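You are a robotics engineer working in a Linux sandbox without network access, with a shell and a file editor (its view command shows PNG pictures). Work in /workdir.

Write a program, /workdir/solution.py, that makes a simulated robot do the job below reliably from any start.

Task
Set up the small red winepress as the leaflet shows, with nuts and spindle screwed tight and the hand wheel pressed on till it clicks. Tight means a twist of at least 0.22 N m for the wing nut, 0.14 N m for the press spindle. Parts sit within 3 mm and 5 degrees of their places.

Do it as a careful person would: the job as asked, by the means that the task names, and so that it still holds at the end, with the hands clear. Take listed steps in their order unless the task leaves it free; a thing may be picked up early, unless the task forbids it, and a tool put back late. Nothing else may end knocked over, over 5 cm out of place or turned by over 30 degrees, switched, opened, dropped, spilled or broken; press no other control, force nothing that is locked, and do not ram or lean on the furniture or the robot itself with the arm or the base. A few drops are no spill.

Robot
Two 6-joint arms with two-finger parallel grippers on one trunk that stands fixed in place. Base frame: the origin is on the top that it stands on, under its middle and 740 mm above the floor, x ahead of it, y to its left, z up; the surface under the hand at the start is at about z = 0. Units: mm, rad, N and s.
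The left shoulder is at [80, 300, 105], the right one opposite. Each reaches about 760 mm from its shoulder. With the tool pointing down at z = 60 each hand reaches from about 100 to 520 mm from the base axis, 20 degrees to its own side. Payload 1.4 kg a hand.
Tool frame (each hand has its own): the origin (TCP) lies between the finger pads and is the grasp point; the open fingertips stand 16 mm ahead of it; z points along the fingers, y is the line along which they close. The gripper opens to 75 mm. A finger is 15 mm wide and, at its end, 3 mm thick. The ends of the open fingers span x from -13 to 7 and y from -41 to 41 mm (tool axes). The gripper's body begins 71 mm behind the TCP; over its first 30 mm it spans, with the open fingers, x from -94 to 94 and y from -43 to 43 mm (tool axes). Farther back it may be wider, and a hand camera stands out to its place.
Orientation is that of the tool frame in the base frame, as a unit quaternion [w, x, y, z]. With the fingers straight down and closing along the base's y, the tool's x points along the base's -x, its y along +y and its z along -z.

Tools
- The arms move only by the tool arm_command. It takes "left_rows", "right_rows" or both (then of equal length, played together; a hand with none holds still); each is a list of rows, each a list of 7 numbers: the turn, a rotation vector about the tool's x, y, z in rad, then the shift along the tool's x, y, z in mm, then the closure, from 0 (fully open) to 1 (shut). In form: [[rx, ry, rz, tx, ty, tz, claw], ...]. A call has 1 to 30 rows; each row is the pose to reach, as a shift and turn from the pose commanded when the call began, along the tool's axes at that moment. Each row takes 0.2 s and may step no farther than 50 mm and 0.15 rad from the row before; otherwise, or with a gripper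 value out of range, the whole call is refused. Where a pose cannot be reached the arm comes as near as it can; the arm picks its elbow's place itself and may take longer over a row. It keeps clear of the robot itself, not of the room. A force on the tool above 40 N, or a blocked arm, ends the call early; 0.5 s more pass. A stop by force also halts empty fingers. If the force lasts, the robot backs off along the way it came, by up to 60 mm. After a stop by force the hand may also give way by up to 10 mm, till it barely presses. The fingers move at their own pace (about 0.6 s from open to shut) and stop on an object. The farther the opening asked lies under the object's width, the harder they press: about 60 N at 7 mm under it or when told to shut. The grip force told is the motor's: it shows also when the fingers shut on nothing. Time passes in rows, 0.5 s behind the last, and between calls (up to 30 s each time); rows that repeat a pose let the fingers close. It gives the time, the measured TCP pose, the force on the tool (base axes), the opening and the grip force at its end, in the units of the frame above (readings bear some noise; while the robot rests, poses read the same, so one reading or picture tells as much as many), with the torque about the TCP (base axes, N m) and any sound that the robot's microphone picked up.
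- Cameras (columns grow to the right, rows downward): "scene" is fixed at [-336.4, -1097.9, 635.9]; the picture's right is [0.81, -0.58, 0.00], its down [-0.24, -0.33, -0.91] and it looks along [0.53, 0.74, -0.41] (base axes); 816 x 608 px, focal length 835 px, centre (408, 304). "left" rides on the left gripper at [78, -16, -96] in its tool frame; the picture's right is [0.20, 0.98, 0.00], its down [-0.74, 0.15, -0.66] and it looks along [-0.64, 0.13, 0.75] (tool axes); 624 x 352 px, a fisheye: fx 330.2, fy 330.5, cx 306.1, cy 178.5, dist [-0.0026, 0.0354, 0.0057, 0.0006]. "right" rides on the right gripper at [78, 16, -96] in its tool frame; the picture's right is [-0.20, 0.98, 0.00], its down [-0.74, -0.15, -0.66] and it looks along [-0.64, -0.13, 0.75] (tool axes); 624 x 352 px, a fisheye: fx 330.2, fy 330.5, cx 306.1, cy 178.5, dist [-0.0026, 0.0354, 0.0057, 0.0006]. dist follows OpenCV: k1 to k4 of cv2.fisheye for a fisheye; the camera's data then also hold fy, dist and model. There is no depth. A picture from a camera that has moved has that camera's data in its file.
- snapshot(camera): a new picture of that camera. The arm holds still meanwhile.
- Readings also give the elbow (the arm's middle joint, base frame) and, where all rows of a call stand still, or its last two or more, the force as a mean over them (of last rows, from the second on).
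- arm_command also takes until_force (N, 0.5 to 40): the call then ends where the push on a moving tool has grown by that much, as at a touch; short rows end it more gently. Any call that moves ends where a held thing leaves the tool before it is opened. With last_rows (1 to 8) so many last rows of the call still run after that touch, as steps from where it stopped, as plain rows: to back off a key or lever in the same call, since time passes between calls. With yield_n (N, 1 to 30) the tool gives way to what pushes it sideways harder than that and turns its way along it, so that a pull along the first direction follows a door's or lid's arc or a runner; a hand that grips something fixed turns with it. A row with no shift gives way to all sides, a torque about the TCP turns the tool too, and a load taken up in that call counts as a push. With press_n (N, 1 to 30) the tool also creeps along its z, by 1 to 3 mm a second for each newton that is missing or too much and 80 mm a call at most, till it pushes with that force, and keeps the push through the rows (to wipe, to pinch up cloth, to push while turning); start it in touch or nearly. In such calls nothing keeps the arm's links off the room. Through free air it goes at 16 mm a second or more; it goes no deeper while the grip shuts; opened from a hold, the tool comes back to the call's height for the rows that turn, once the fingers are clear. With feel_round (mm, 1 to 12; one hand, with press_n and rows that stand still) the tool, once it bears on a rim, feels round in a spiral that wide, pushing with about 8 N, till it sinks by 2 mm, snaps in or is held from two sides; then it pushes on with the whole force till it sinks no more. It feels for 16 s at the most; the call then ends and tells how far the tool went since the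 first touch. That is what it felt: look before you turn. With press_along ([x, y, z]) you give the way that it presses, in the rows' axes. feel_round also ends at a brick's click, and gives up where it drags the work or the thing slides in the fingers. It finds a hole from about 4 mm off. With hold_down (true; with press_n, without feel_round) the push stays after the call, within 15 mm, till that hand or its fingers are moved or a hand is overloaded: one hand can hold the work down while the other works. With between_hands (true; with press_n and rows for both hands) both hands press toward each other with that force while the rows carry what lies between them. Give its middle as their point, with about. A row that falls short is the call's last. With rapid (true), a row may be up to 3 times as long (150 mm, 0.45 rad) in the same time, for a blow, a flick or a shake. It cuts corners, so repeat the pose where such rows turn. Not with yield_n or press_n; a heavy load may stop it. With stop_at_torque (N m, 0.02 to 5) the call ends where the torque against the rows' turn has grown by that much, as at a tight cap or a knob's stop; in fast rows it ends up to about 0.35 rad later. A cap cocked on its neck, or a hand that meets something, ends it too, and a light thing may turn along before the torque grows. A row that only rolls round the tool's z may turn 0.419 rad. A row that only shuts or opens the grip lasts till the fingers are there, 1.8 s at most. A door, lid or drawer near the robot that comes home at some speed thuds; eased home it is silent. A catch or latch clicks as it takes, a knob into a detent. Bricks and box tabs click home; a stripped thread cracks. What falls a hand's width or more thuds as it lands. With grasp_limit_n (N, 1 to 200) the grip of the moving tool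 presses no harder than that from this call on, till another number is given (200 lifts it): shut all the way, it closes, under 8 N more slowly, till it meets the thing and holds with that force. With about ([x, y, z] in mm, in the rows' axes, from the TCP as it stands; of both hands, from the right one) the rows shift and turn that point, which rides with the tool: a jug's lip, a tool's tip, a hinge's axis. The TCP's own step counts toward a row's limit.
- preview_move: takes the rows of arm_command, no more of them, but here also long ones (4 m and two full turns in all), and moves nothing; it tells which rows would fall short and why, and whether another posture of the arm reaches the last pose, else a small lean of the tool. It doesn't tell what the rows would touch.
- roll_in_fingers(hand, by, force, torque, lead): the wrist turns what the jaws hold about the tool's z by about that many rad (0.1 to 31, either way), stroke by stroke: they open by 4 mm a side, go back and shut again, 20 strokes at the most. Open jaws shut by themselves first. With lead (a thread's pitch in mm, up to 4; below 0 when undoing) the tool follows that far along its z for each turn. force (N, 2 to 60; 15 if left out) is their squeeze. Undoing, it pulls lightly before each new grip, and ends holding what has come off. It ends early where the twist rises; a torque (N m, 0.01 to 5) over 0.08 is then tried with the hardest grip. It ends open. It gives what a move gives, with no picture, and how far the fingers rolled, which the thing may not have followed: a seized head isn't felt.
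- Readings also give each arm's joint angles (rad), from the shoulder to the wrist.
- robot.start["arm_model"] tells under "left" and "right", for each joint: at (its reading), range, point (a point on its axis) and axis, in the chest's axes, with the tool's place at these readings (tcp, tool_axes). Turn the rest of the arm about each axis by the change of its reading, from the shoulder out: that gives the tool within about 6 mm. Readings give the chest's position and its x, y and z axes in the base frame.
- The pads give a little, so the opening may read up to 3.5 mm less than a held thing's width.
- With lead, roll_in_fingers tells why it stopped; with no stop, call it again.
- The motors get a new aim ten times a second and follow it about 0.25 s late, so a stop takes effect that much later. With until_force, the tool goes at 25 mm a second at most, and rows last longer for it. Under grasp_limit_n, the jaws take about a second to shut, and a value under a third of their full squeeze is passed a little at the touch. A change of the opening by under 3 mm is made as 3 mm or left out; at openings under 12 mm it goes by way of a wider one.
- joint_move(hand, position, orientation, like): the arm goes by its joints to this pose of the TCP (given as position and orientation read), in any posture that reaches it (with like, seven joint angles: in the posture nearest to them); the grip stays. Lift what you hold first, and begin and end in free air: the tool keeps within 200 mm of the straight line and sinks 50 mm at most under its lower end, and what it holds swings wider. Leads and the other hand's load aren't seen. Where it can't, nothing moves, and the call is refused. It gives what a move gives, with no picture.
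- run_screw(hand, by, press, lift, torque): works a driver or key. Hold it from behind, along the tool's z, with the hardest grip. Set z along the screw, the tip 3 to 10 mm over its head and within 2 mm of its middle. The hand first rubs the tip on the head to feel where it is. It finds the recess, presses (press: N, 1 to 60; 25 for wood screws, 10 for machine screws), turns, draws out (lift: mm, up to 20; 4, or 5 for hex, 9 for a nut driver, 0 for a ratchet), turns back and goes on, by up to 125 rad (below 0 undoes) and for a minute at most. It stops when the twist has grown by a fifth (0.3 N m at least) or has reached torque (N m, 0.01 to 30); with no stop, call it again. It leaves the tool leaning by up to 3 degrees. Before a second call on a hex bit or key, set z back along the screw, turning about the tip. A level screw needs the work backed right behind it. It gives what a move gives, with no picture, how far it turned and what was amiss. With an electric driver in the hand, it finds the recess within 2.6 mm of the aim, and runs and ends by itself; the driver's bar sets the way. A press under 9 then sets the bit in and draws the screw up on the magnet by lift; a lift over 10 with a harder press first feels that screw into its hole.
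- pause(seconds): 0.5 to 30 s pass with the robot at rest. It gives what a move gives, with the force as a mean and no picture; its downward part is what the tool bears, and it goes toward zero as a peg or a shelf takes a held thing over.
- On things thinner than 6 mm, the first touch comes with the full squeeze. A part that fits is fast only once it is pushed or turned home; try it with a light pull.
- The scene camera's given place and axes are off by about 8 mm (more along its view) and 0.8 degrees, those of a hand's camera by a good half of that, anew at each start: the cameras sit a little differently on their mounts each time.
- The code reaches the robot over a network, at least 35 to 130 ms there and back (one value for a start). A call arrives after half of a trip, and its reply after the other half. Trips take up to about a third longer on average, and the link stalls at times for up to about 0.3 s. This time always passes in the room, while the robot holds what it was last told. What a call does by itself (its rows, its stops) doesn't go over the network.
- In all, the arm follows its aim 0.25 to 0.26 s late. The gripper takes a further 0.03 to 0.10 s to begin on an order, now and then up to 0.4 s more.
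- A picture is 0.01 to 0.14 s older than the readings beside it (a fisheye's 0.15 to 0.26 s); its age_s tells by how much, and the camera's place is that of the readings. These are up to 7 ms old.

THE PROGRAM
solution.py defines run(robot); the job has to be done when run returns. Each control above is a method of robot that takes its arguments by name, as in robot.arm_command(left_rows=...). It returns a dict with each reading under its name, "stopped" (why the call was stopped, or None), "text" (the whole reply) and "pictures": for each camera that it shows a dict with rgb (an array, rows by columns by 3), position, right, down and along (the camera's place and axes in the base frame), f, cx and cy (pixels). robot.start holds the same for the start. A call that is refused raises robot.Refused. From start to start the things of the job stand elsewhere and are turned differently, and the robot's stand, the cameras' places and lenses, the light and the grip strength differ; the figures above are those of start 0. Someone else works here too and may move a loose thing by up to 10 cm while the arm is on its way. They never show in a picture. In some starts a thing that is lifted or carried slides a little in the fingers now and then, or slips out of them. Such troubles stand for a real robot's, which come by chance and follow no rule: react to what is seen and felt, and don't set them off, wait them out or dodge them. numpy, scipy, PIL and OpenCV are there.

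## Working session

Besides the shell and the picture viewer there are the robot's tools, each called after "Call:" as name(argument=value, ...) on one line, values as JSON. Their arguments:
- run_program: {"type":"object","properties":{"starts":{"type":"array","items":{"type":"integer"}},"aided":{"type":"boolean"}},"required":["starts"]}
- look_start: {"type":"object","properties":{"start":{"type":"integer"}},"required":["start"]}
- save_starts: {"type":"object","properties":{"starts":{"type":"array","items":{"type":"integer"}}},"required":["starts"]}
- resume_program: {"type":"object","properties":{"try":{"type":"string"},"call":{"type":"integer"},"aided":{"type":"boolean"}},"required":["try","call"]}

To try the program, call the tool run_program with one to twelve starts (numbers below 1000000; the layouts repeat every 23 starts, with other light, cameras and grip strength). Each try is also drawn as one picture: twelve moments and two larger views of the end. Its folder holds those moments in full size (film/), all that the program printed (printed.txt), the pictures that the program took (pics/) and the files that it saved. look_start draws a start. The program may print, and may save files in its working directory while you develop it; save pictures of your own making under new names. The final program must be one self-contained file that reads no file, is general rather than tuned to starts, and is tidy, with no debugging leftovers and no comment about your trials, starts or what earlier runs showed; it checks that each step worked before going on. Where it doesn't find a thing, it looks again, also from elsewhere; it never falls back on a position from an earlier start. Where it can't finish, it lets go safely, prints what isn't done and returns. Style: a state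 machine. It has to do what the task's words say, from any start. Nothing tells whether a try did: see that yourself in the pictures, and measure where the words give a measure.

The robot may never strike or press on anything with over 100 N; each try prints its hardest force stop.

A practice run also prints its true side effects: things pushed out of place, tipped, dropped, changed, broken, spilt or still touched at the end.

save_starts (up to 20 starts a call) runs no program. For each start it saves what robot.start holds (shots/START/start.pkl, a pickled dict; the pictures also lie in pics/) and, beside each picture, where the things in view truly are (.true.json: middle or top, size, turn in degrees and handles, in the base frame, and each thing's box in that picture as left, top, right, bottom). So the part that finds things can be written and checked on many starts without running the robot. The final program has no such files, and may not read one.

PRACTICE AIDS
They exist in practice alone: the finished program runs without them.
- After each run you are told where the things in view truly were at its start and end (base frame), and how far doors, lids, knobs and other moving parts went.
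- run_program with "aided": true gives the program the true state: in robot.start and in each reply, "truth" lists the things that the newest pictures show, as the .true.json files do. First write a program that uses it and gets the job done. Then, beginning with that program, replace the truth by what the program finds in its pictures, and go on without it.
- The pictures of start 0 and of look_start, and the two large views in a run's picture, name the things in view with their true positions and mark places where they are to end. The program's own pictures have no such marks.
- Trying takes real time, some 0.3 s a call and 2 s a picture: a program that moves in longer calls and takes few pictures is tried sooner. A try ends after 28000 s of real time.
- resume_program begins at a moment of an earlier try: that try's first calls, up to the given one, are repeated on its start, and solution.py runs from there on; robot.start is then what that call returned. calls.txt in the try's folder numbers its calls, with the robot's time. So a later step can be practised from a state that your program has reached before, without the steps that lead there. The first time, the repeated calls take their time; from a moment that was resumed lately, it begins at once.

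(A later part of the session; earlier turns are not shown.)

```bash
cd /workdir && ls -la . src dev runs && cat src/10_geometry.py
```

```text
.:
total 52
drwxr-xr-x  9 agent agent 4096 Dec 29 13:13 .
drwxr-xr-x 22 root  root  4096 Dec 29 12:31 ..
drwxr-xr-x  2 agent agent 4096 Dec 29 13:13 dev
drwxr-xr-x  2 agent agent 4096 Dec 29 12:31 pics
drwxr-xr-x  7 agent agent 4096 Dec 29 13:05 runs
-rw-r--r--  1 agent agent  682 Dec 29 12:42 sheet.py
drwxr-xr-x 41 agent agent 4096 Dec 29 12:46 shots
-rw-r--r--  1 agent agent 6276 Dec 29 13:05 solution.py
drwxr-xr-x  2 agent agent 4096 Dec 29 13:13 src
drwxr-xr-x  3 agent agent 4096 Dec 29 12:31 start0
drwxr-xr-x  2 agent agent 4096 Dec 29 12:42 v

dev:
total 2144
drwxr-xr-x 2 agent agent    4096 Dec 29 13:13 .
drwxr-xr-x 9 agent agent    4096 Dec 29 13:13 ..
-rw-r--r-- 1 agent agent    5647 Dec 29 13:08 ba.py
-rw-r--r-- 1 agent agent    2443 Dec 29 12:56 base.py
-rw-r--r-- 1 agent agent    1600 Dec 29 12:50 base0.py
-rw-r--r-- 1 agent agent    1202 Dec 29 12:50 e1.py
-rw-r--r-- 1 agent agent    1909 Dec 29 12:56 e2.py
-rw-r--r-- 1 agent agent     554 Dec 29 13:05 e3.py
-rw-r--r-- 1 agent agent     225 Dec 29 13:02 env.py
-rw-r--r-- 1 agent agent    3279 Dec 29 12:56 kin.py
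-rw-r--r-- 1 agent agent    1477 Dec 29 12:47 kin0.py
-rw-r--r-- 1 agent agent    4713 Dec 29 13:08 shapes0.py
-rw-r--r-- 1 agent agent   10496 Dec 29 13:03 t1.pkl
-rw-r--r-- 1 agent agent    1578 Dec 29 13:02 t1.py
-rw-r--r-- 1 agent agent 1041200 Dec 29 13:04 t2.pkl
-rw-r--r-- 1 agent agent    1243 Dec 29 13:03 t2.py
-rw-r--r-- 1 agent agent    2697 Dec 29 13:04 t3.py
-rw-r--r-- 1 agent agent    1897 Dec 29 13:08 t4.py
-rw-r--r-- 1 agent agent 1042276 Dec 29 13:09 t5.pkl
-rw-r--r-- 1 agent agent    2026 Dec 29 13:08 t5.py
-rw-r--r-- 1 agent agent    1417 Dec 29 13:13 t6.py
-rw-r--r-- 1 agent agent    6128 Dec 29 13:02 vis.py
-rw-r--r-- 1 agent agent    1074 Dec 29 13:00 vz.py

runs:
total 28
drwxr-xr-x 7 agent agent 4096 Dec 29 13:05 .
drwxr-xr-x 9 agent agent 4096 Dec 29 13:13 ..
drwxr-xr-x 3 agent agent 4096 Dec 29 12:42 002_start1
drwxr-xr-x 4 agent agent 4096 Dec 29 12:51 004_start1
drwxr-xr-x 4 agent agent 4096 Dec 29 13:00 005_start1
drwxr-xr-x 4 agent agent 4096 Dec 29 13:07 006_start10
drwxr-xr-x 4 agent agent 4096 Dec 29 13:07 006_start3

src:
total 16
drwxr-xr-x 2 agent agent 4096 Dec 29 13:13 .
drwxr-xr-x 9 agent agent 4096 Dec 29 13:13 ..
-rw-r--r-- 1 agent agent 4965 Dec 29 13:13 10_geometry.py
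import itertools

import cv2
import numpy as np
from scipy.spatial.transform import Rotation

# ---------------------------------------------------------------------------
# Rigid motions (4 x 4 matrices in mm; most functions also take stacks of them)
# ---------------------------------------------------------------------------

UP = np.array([0.0, 0.0, 1.0])
DEG = np.pi / 180
inv = np.linalg.inv


def norm(v):
    return np.linalg.norm(v, axis=-1)


def unit(v):
    return v / (norm(v)[..., None] + 1e-12)


def shift(x=0.0, y=0.0, z=0.0):
    x, y, z = np.broadcast_arrays(x, y, z)
    T = np.tile(np.eye(4), x.shape + (1, 1))
    T[..., 0, 3], T[..., 1, 3], T[..., 2, 3] = x, y, z
    return T


def turn(axis, angle):
    angle = np.asarray(angle, float)
    i, j = (axis + 1) % 3, (axis + 2) % 3
    T = np.tile(np.eye(4), angle.shape + (1, 1))
    T[..., i, i] = T[..., j, j] = np.cos(angle)
    T[..., j, i], T[..., i, j] = np.sin(angle), -np.sin(angle)
    return T


def motion(v):
    """The motion of a six-vector: shift, then rotation vector."""
    v = np.asarray(v, float)
    T = shift(v[..., 0], v[..., 1], v[..., 2])
    R = Rotation.from_rotvec(np.array(v[..., 3:]).reshape(-1, 3)).as_matrix()
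    T[..., :3, :3] = R.reshape(v.shape[:-1] + (3, 3))
    return T


def six_vector(T):
    w = Rotation.from_matrix(T[..., :3, :3].reshape(-1, 3, 3)).as_rotvec()
    return np.concatenate([T[..., :3, 3], w.reshape(T.shape[:-2] + (3,))], -1)


def apply(T, points):
    points = np.asarray(points)
    origin = T[..., None, :3, 3] if points.ndim > 1 else T[..., :3, 3]
    return points @ np.swapaxes(T[..., :3, :3], -1, -2) + origin


def about(point, T):
    """The motion T, carried out about a point."""
    return shift(*point) @ T @ shift(*-np.asarray(point, float))


def between(A, B, part):
    """Poses on the straight way from A to B."""
    return A @ motion(np.multiply.outer(part, six_vector(inv(A) @ B)))


def heading(v):
    return np.arctan2(v[..., 1], v[..., 0])


def angle_between(a, b):
    return np.arccos(np.clip((unit(a) * unit(b)).sum(-1), -1, 1))


def wrap(angle, period=2 * np.pi):
    return (angle + period / 2) % period - period / 2


def lattice(*axes):
    return np.stack(np.meshgrid(*axes, indexing="ij"), -1).reshape(-1, len(axes))


def span(reach, step):
    n = int(round(reach / step))
    return np.arange(-n, n + 1) * float(step)


# ---------------------------------------------------------------------------
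# Kinematics. `side` is +1 for the left arm and -1 for the right one.
# ---------------------------------------------------------------------------

JOINT_AXIS = (2, 1, 1, 1, 0, 2)
JOINT_LOW = np.array([-2.5, -1.535, 0.36, -1.535, -1.45, -2.059])
JOINT_HIGH = np.array([2.5, 2.059, 3.054, 1.535, 1.45, 2.059])
TCP_OFFSET = np.array([44.0, 0.0, 166.3])
LINK_MASSES = ((1, (0, 0, 132), 1.4), (2, (-55, 0, 125), 1.0), (3, (0, 0, 50), 0.45),
               (4, (0, 0, 0), 0.4), (5, (10, 0, 70), 0.8))


def links(q, side):
    """The frames of the six joints and of the tool."""
    q = np.asarray(q, float)
    steps = ((60, 300 * side, 0), (20, 0, 105), (0, 0, 264), (-60, 0, 245), (0, 0, 74), (0, 0, 0))
    frames, T = [], np.eye(4)
    for j, step in enumerate(steps):
        T = T @ shift(*step) @ turn(JOINT_AXIS[j], q[..., j])
        frames.append(T)
    return frames + [T @ shift(*TCP_OFFSET)]


def forward(q, side):
    return links(q, side)[-1]


def inverse(T, side):
    """Joint angles for a tool pose; out of reach, they break the elbow's limit."""
    R = T[..., :3, :3]
    wrist = T[..., :3, 3] - R @ TCP_OFFSET - [60, 300 * side, 105]
    q1 = heading(wrist)
    A = turn(2, -q1)[..., :3, :3] @ R
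    q5 = -np.arcsin(np.clip(A[..., 1, 2], -1, 1))
    q6 = np.arctan2(A[..., 1, 0], A[..., 1, 1])
    pitch = np.arctan2(A[..., 0, 2], A[..., 2, 2])
    r = norm(wrist[..., :2]) - 20 - 74 * np.sin(pitch)
    z = wrist[..., 2] - 74 * np.cos(pitch)
    upper, fore = 264.0, np.hypot(245, 60)
    bend = np.arccos(np.clip((r * r + z * z - upper ** 2 - fore ** 2) / (2 * upper * fore), -1, 1))
    q2 = np.arctan2(r, z) - np.arctan2(fore * np.sin(bend), upper + fore * np.cos(bend))
    q3 = bend + np.arctan2(60, 245)
    return np.stack([q1, q2, q3, wrap(pitch - q2 - q3), q5, q6], -1)


def joint_room(q):
    return np.minimum(q - JOINT_LOW, JOINT_HIGH - q).min(-1)


def jacobian(frames, point):
    """Rows per joint: the speed of a point on the tool, and the rate of turning."""
    axes = np.stack([frames[j][..., :3, JOINT_AXIS[j]] for j in range(6)], -2)
    levers = np.stack([point - frames[j][..., :3, 3] for j in range(6)], -2)
    return np.concatenate([np.cross(axes, levers), axes], -1)


def gravity_torque(q):
    frames, torque = links(q, 0), np.zeros(np.shape(q))
    for link, centre, mass in LINK_MASSES:
        rise = jacobian(frames, apply(frames[link], centre))[..., :link + 1, 2]
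        torque[..., :link + 1] -= 9.81e-3 * mass * rise
    return torque
```

```bash
cd /workdir && cat dev/vis.py dev/shapes0.py dev/base.py
```

```text
def unit(v): return v/(np.linalg.norm(v,axis=-1,keepdims=True)+1e-12)
def twist(x):
    x=np.asarray(x,float);T=np.zeros(x.shape[:-1]+(4,4));T[...,3,3]=1;T[...,:3,3]=x[...,:3]
    T[...,:3,:3]=Rot.from_rotvec(x[...,3:].reshape(-1,3)).as_matrix().reshape(x.shape[:-1]+(3,3));return T
def untwist(T): return np.concatenate([T[...,:3,3],logr(T[...,:3,:3].reshape(-1,3,3)).reshape(T.shape[:-2]+(3,))],-1)
def ngon(r,z,n,at=(0,0)):
    a=(np.arange(n)+0.5)*2*np.pi/n;r=r/np.cos(np.pi/n) if n<=8 else r
    return np.c_[at[0]+r*np.cos(a),at[1]+r*np.sin(a),np.full(n,float(z))]
def rect(a,b,z,at=(0,0)): return np.array([(at[0]+i*a,at[1]+j*b,z) for i,j in((1,1),(-1,1),(-1,-1),(1,-1))],float)
class Shape:
    def __init__(s):
        s.tris=np.zeros((0,3,3));s.ends=np.zeros((0,2,3));s.sides=np.zeros((0,2,3));s.sharp=np.zeros(0,bool)
    def edges(s,A,B,n1,n2,sharp):
        s.ends=np.r_[s.ends,np.stack([A,B],1)];s.sides=np.r_[s.sides,np.stack([n1+0*A,n2+0*A],1)];s.sharp=np.r_[s.sharp,sharp|np.zeros(len(A),bool)]
    def loft(s,rings,closed=False,T=np.eye(4),mute=()):
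        V=apply(T,np.array(rings,float));nxt=lambda a:np.roll(a,-1,-2)
        if closed: lo,hi=V,np.roll(V,-1,0)
        else:
            mid=lambda r:r*0+r.mean(0);lo,hi=np.r_[[mid(V[0])],V],np.r_[V,[mid(V[-1])]]
        N=unit(np.cross(nxt(hi)-lo,hi-nxt(lo)))
        t=np.r_[np.stack([lo,nxt(lo),nxt(hi)],2).reshape(-1,3,3),np.stack([lo,nxt(hi),hi],2).reshape(-1,3,3)]
        s.tris=np.r_[s.tris,t[np.linalg.norm(np.cross(t[:,1]-t[:,0],t[:,2]-t[:,0]),axis=1)>1e-6]]
        for k,r in enumerate(V):
            n1,n2=(N[k-1],N[k]) if closed else (N[k],N[k+1])
            if k not in mute: s.edges(r,nxt(r),n1,n2,(n1*n2).sum(1)<0.85)
        for a,b,n in zip(lo,hi,N):
            m=np.roll(n,1,0)
            if np.ptp(n,axis=0).max()>0.05: s.edges(a,b,m,n,(m*n).sum(1)<0.85)
        return s
    def lathe(s,profile,n=24,at=(0,0),**k): return s.loft([ngon(r,z,n,at) for r,z in profile],**k)
    def box(s,a,b,z0,z1,at=(0,0),**k): return s.loft([rect(a,b,z0,at),rect(a,b,z1,at)],**k)
    def mark(s,ring,normal=(0,0,1),T=np.eye(4)):
        r=apply(T,ring);n=T[:3,:3]@np.array(normal,float);s.edges(r,np.roll(r,-1,0),n,n,True);return s
def hidden(P,tris,slack=1.0):
    if not len(tris) or not len(P): return np.zeros(len(P),bool)
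    n=np.cross(tris,np.roll(tris,-1,1));h=(n[:,0]*tris[:,2]).sum(1);n,h=n[h<0].astype(np.float32),h[h<0].astype(np.float32)
    r=np.linalg.norm(P,axis=1,keepdims=True);D=(P*(1-slack/r)).astype(np.float32)
    a,b,c=(D@n[:,k].T for k in range(3))
    return ((np.maximum(np.maximum(a,b),c)<=0)&(a+b+c<h)).any(1)
class Picture:
    def __init__(s,data):
        s.data=data;s.rgb=data['rgb'];s.h,s.w=s.rgb.shape[:2]
        f=cv2.GaussianBlur(s.rgb.astype(np.float32),(0,0),0.6);s.smooth=f
        o=f@np.float32([[.33,.8,.3],[.33,-.8,.3],[.33,0,-.6]])
        s.gx=cv2.Sobel(o,cv2.CV_32F,1,0)/8;s.gy=cv2.Sobel(o,cv2.CV_32F,0,1)/8
        s.level=0.7+0.012*cv2.blur(o[...,0],(9,9));s._maps={}
    def project(s,P): return project(s.data,P)
    def inside(s,uv,m=3): return (uv[...,0]>m)&(uv[...,0]<s.w-1-m)&(uv[...,1]>m)&(uv[...,1]<s.h-1-m)
    def at(s,img,uv,how=cv2.INTER_LINEAR): return cv2.remap(img,uv.astype(np.float32),None,how,borderMode=cv2.BORDER_REPLICATE)
    def maps(s,spread):
        if spread not in s._maps:
            xx,xy,yy=(s.gx*s.gx).sum(2),(s.gx*s.gy).sum(2),(s.gy*s.gy).sum(2);M=[]
            for a in np.arange(8)*np.pi/8:
                c,n=np.cos(a),np.sin(a);d=c*c*xx+2*c*n*xy+n*n*yy
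                e=np.maximum(0,np.sqrt(np.abs(d))-2*np.sqrt(np.abs(xx+yy-d)))/s.level;e=(e*e/(e*e+6)).astype(np.float32)
                e=cv2.GaussianBlur(cv2.dilate(e,np.ones((2*spread-1,)*2)),(0,0),0.6*spread);M.append(e-cv2.blur(e,(31,31)))
            s._maps[spread]=np.array(M)
        return s._maps[spread]
    def score(s,P,B,spread):
        uv=s.project(P);t=s.project(P+B)-uv;k=np.rint(np.arctan2(t[...,1],t[...,0])*8/np.pi+4).astype(int)%8
        u=np.rint(uv).astype(int);return s.maps(spread)[k,u[...,1].clip(0,s.h-1),u[...,0].clip(0,s.w-1)]*s.inside(uv)
def outline(pic,shape,T,others=(),step=4):
    eye=inv(T)[:3,3];front=(shape.sides*(eye-shape.ends[:,:1])).sum(2)>0
    ids=np.flatnonzero((front[:,0]!=front[:,1])|(shape.sharp&front[:,0]));E=apply(T,shape.ends[ids])
    size=np.linalg.norm(unit(E[:,0])-unit(E[:,1]),axis=1)*pic.data['f']/step
    total=np.r_[0,np.cumsum(size)];at=np.arange(0.5,total[-1]);k=np.searchsorted(total,at)-1;t=(at-total[k])/size[k]
    P=E[k,0]+t[:,None]*(E[k,1]-E[k,0]);ok=pic.inside(pic.project(P))&(P[:,2]>10)
    ok[ok]=~hidden(P[ok],apply(T,shape.tris))
    for tris in others: ok[ok]=~hidden(P[ok],tris)
    return ids[k[ok]],t[ok]
class Edges:
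    def __init__(s,pic,shape,T,others=(),reach=6,step=4):
        s.pic,s.shape=pic,shape;s.ids,s.t=outline(pic,shape,T,others,step);s.P=s.points(shape);s.n=len(s.P)
        s.B=unit(shape.ends[s.ids,1]-shape.ends[s.ids,0])
        if not s.n: return
        s.uv=pic.project(apply(T,s.P));tan=unit(pic.project(apply(T,s.P+0.1*s.B))-s.uv);s.N=tan[:,::-1]*[1,-1]
        off=np.arange(-reach,reach+.1,0.5);line=s.uv[:,None]+off[:,None]*s.N[:,None]
        gx,gy=(sum(pic.at(g,line+k*tan[:,None],cv2.INTER_CUBIC) for k in(-1,0,1))/3 for g in(pic.gx,pic.gy))
        along=lambda d:np.linalg.norm(gx*d[:,0,None,None]+gy*d[:,1,None,None],axis=2)
        d=along(s.N);e=np.maximum(0,d-1.5*along(tan))/pic.at(pic.level,line)
        a,b,c=d[:,:-2],d[:,1:-1],d[:,2:];e=e[:,1:-1]*((b>=a)&(b>c))
        pos=off[1:-1]+0.25*(a-c)/np.minimum(a-2*b+c,-1e-6);top=np.argsort(-e,1)[:,:4]
        e=np.take_along_axis(e,top,1);s.found=np.take_along_axis(pos,top,1).clip(-reach,reach)
        s.trust=e*e/(e*e+4)*np.sqrt(e/(e[:,:1]+1e-6))
    def points(s,shape): E=shape.ends[s.ids];return E[:,0]+s.t[:,None]*(E[:,1]-E[:,0])
    def offset(s,T,P=None): return ((s.pic.project(apply(T,s.P if P is None else P))-s.uv)*s.N).sum(-1)
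    def pull(s,T,sigma):
        r=s.found-s.offset(T)[:,None];w=s.trust*np.exp(-0.5*(r/sigma)**2);t=w.sum(1)
        return (w*r).sum(1)/(t+1e-9),t/(t+0.15)
STEP=np.array([.05]*3+[2e-4]*3)
D0=dict(r_out=56.5,r_in=37.5,r_h=22,s_in=41,s_out=54,s_w=14,h_out=58,h_in=43,h_h=17,
 t_out=78,t_in=75,t_top=65,t_bot=52,t_floor=55,p_r=36.5,p_top=58,post_y=90,post_r=8,post_z=165,stud_r=4,stud_z=192,lug_w=14,lug_y=104,lug_z0=38,lug_z1=52,
 sp_w=8,sp_l=110,sp_z=62,c_d=122,c_r=27,b_z=4,b_x0=-120,b_x1=70,b_y0=-120,b_y1=105,
 y_l=105,y_w=14,y_h=14,y_hole=5,y_c=6.5,y_post=90,st_a=6,st_b=13,st_h=90,st_c=2,st_ch=4,
 k_r=25.5,k_in=22.5,k_h=40,k_r0=23,pl_r=36.5,pl_h=10,pl_s=13,pl_t=66,pa_r=29,pa_t=25,pa_h=36,pa_m=28,pa_b=26,
 w_r=25,w_in=21,w_h=8,w_f=4,w_hub=8,w_top=14,w_hole=4.2,bl_a=27,bl_b=27,bl_h=36,bl_r=7,rk_a=42,rk_b=85,rk_h=25,n_r=8.5,n_h=12,n_b=4,n_t=2.2,n_z0=3,n_x1=19,n_z1=10,n_x2=19,n_z2=21,n_x3=14,n_H=22,n_z4=12,sh_r=6,sh_l=50,hx=13,hx_top=66,pg_r=4.5,pg_top=78,sp_z0=52,sp_in=5.5)
D0.update(r_in=38,s_in=41,s_out=54,s_w=14,t_out=77,t_in=74,t_top=64.6,t_bot=50.4,t_floor=55,p_r=35.5,post_r=7.4,post_z=167,stud_z=193,lug_w=15,lug_y=103,lug_z0=33,lug_z1=48.4,sp_l=107.4,sp_z=61,c_d=126.4,c_r=29.5,b_z=6,b_x0=-123.6,b_x1=70,b_y0=-123.6,b_y1=107.3,y_c=7,st_c=1.5,st_ch=3,k_r=26,k_in=22.5,pl_r=36,pl_h=11.2,pl_s=13.7,w_r=28.4,w_in=24.5,w_h=11,w_f=5,w_hub=8.5,w_top=13,w_hole=4.5,bl_h=34,bl_r=8,rk_a=54,rk_b=85.7,rk_h=25.7)
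def shapes(D):
    d=type('D',(),D);S={}
    s=Shape().lathe([(d.r_out,0),(d.r_out,d.r_h),(d.r_in,d.r_h),(d.r_in,0)],8,closed=True)
    for k in range(8): s.mark(rect((d.s_out-d.s_in)/2,d.s_w,d.r_h,((d.s_out+d.s_in)/2,0)),T=rot(2,k*np.pi/4))
    S['ring']=s
    S['hoop']=Shape().lathe([(d.h_out,0),(d.h_out,d.h_h),(d.h_in,d.h_h),(d.h_in,d.h_h-3),(55,d.h_h-3),(55,0)],8,closed=True,mute=(3,4,5))
    s=Shape().lathe([(d.t_out,d.t_bot),(d.t_out,d.t_top),(d.t_in,d.t_top),(d.t_in,d.t_floor)],48).lathe([(d.p_r,d.t_floor),(d.p_r,d.p_top)],8)
    s.box(d.lug_w,d.lug_y,d.lug_z0,d.lug_z1)
    for y in(-d.post_y,d.post_y): s.lathe([(d.post_r,d.lug_z1),(d.post_r,d.post_z),(d.stud_r,d.post_z),(d.stud_r,d.stud_z)],20,(0,y))
    a=rot(2,np.radians(-135));s.box((d.sp_l-78)/2,d.sp_w,d.sp_z0,d.sp_z,((d.sp_l+78)/2,0),T=a)
    s.box((d.b_x1-d.b_x0)/2,(d.b_y1-d.b_y0)/2,0,d.b_z,((d.b_x1+d.b_x0)/2,(d.b_y1+d.b_y0)/2))
    s.mark(ngon(d.c_r-1,d.b_z,32,(d.c_d,0)),T=a).mark(ngon(d.c_r+1,d.b_z,32,(d.c_d,0)),T=a)
    S['press']=s
    s=Shape().box(d.y_l,d.y_w,0,d.y_h).mark(ngon(d.y_c,d.y_h,16))
    for x in(-d.y_post,d.y_post): s.mark(ngon(d.y_hole,d.y_h,16,(x,0)))
    S['yoke']=s
    S['stave']=Shape().loft([rect(d.st_a-d.st_c,d.st_b-d.st_c,0),rect(d.st_a,d.st_b,d.st_ch),rect(d.st_a,d.st_b,d.st_h-d.st_ch),rect(d.st_a-d.st_c,d.st_b-d.st_c,d.st_h)])
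    S['beaker']=Shape().lathe([(d.k_r0,0),(d.k_r,d.k_h),(d.k_in,d.k_h),(d.k_in-2,4)],32,mute=(3,))
    S['plunger']=Shape().lathe([(d.pl_r,0),(d.pl_r,d.pl_h),(d.pl_s,d.pl_h),(d.pl_s,d.pl_t)],32)
    S['parcel']=Shape().lathe([(d.pa_b,0),(d.pa_r,8),(d.pa_r,d.pa_m),(d.pa_t,d.pa_h)],24)
    S['wheel']=Shape().lathe([(d.w_r,0),(d.w_r,d.w_h),(d.w_in,d.w_h),(d.w_in,d.w_f),(d.w_hub,d.w_f),(d.w_hub,d.w_top),(d.w_hole,d.w_top),(d.w_hole,0)],32,closed=True,mute=(7,))
    S['block']=Shape().box(d.bl_a,d.bl_b,0,d.bl_h).mark(ngon(d.bl_r,d.bl_h,16))
    S['rack']=Shape().box(d.rk_a,d.rk_b,0,d.rk_h)
    wing=np.array([(d.n_r-1,d.n_z0),(d.n_x1,d.n_z1),(d.n_x2,d.n_z2),(d.n_x3,d.n_H),(d.n_r-1,d.n_z4)])
    s=Shape().lathe([(d.n_r,0),(d.n_r,d.n_h),(d.n_b,d.n_h),(d.n_b,0)],20,closed=True)
    for a in(0,np.pi): s.loft([np.c_[wing,np.full(5,t)] for t in(-d.n_t,d.n_t)],T=rot(2,a)@rot(0,np.pi/2))
    S['nut']=s
    S['spindle']=Shape().lathe([(d.sh_r,0),(d.sh_r,d.sh_l)],20).lathe([(d.hx,d.sh_l),(d.hx,d.hx_top)],6).lathe([(d.pg_r,d.hx_top),(d.pg_r,d.pg_top)],20)
    return S
FINGER=[(-71,-60,-8,4.5,25),(-60,-60,7,5,25),(-51,-60,6.5,3.4,24.4),(-10.5,-25,6.5,.8,7.5),(16,-5,6.5,0,3)]
def finger(k,grow=0):
    R=np.array([[(x1+grow,y1+grow,z),(x0*.6 if z<16 else x0,y1+grow,z),(x0-grow,y0-grow,z),(x1+grow,y0-grow,z)] for z,x0,x1,y0,y1 in FINGER],float)*[1,k,1];R[-1,:,2]+=grow
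    return Shape().loft(R if k>0 else R[:,::-1],mute=(0,))
def finger_tris(opening,grow=1.5):
    s=Shape().box(45,70,-100,-62,(-36,0));s.tris=np.concatenate([s.tris]+[finger(k,grow).tris+[0,k*opening/2,0] for k in(1,-1)]);return s
def draw(pic,items,z=2,gain=1.3,box=None):
    x0,y0,w,h=box or (0,0,pic.w,pic.h)
    im=crop(pic.rgb,x0+w/2,y0+h/2,w,h,z,'',gain)
    for i,(sh,T) in enumerate(items):
        ids,t=outline(pic,sh,T,[apply(U,o.tris) for j,(o,U) in enumerate(items) if j!=i],step=4/z)
        E=sh.ends[ids];uv=(pic.project(apply(T,E[:,0]+t[:,None]*(E[:,1]-E[:,0])))-[x0,y0]+.5)*z-.5
        for u,v in uv: cv2.circle(im,(int(round(u)),int(round(v))),1 if z>3 else 0,(0,255,0),-1);cv2.circle(im,(int(round(u))+1,int(round(v))),0,(0,255,0),-1)
    return im
LOG=[]
class Bot:
    def __init__(s,robot):
        s.r=robot;s.last=robot.start;s.cmd={h:Tof(robot.start,h) for h in HANDS};s.claw={'left':0,'right':0}
        LOG.append(('start',{},robot.start,dict(s.cmd)))
    def call(s,name,**k):
        r=getattr(s.r,name)(**k);LOG.append((name,k,r,dict(s.cmd)))
        if 'left_position' in r or 'right_position' in r: s.last={**s.last,**r}
        return r
    def jm(s,h,T):
        s.cmd[h]=T.copy();return s.call('joint_move',hand=h,position=list(map(float,T[:3,3])),orientation=list(map(float,quat(T[:3,:3]))))
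    def rows(s,h,Ts,claw=None,**k):
        if claw is not None:s.claw[h]=claw
        for i in range(0,len(Ts),30):
            rows=[]
            for T in Ts[i:i+30]:
                D=inv(s.cmd[h])@T;rows.append([*map(float,logr(D[:3,:3])),*map(float,D[:3,3]),float(s.claw[h])])
            s.cmd[h]=T.copy();r=s.call('arm_command',**{h+'_rows':rows},**k)
        return r
    def line(s,h,T,step=30,astep=0.1,hold=1,**k):
        A=s.cmd[h];w=logr(A[:3,:3].T@T[:3,:3]);d=T[:3,3]-A[:3,3]
        n=int(max(1,np.ceil(np.linalg.norm(d)/step),np.ceil(np.linalg.norm(w)/astep)))
        return s.rows(h,[pose(A[:3,:3]@rv(w*i/n),A[:3,3]+d*i/n) for i in range(1,n+1)]+[T]*hold,**k)
    def goq(s,h,qs,**k):
        q=ik(s.cmd[h],h);P=[]
        for q1 in qs: P+=list(fk(np.linspace(q,q1,200),h));q=q1
        out=[s.cmd[h]]
        for T in P:
            if np.linalg.norm(T[:3,3]-out[-1][:3,3])>40 or np.linalg.norm(logr(out[-1][:3,:3].T@T[:3,:3]))>0.125: out.append(T)
        return s.rows(h,out[1:]+[P[-1]]*2,**k)
    def err(s,h):
        T=Tof(s.last,h);return np.r_[T[:3,3]-s.cmd[h][:3,3],np.degrees(logr(T[:3,:3]@s.cmd[h][:3,:3].T))]
def tool(p,az=0,tilt=0,roll=0):
    T=rot(2,np.radians(az))@rot(1,np.pi-np.radians(tilt))@rot(2,np.radians(roll));T[:3,3]=p;return T
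def dump(): pickle.dump(LOG,open('log.pkl','wb'))
BODY=np.array([(x,y,z) for x,y,z in [(0,40,16),(0,-40,16),(0,0,16),(-20,50,-35),(-20,-50,-35),(-60,60,-71),(-60,-60,-71),(0,60,-71),(0,-60,-71),(-90,0,-71),(78,16,-96),(78,-16,-96),(100,0,-96),(40,0,-110),(-44,0,-130),(-44,0,-166),(-44,0,-71)]],float)
def clear(q,h,obs):
    ch=chain(q,h);P=np.concatenate([apply(ch[-1],BODY),ch[3][...,None,:3,3],apply(ch[4],np.array([[50,0,0.],[-50,0,0]]))],-2)
    d=P[...,2].copy()
    for lo,hi in obs: d=np.minimum(d,np.linalg.norm(np.maximum(0,np.maximum(np.array(lo)-P,P-np.array(hi))),axis=-1))
    return d.min(-1)
```

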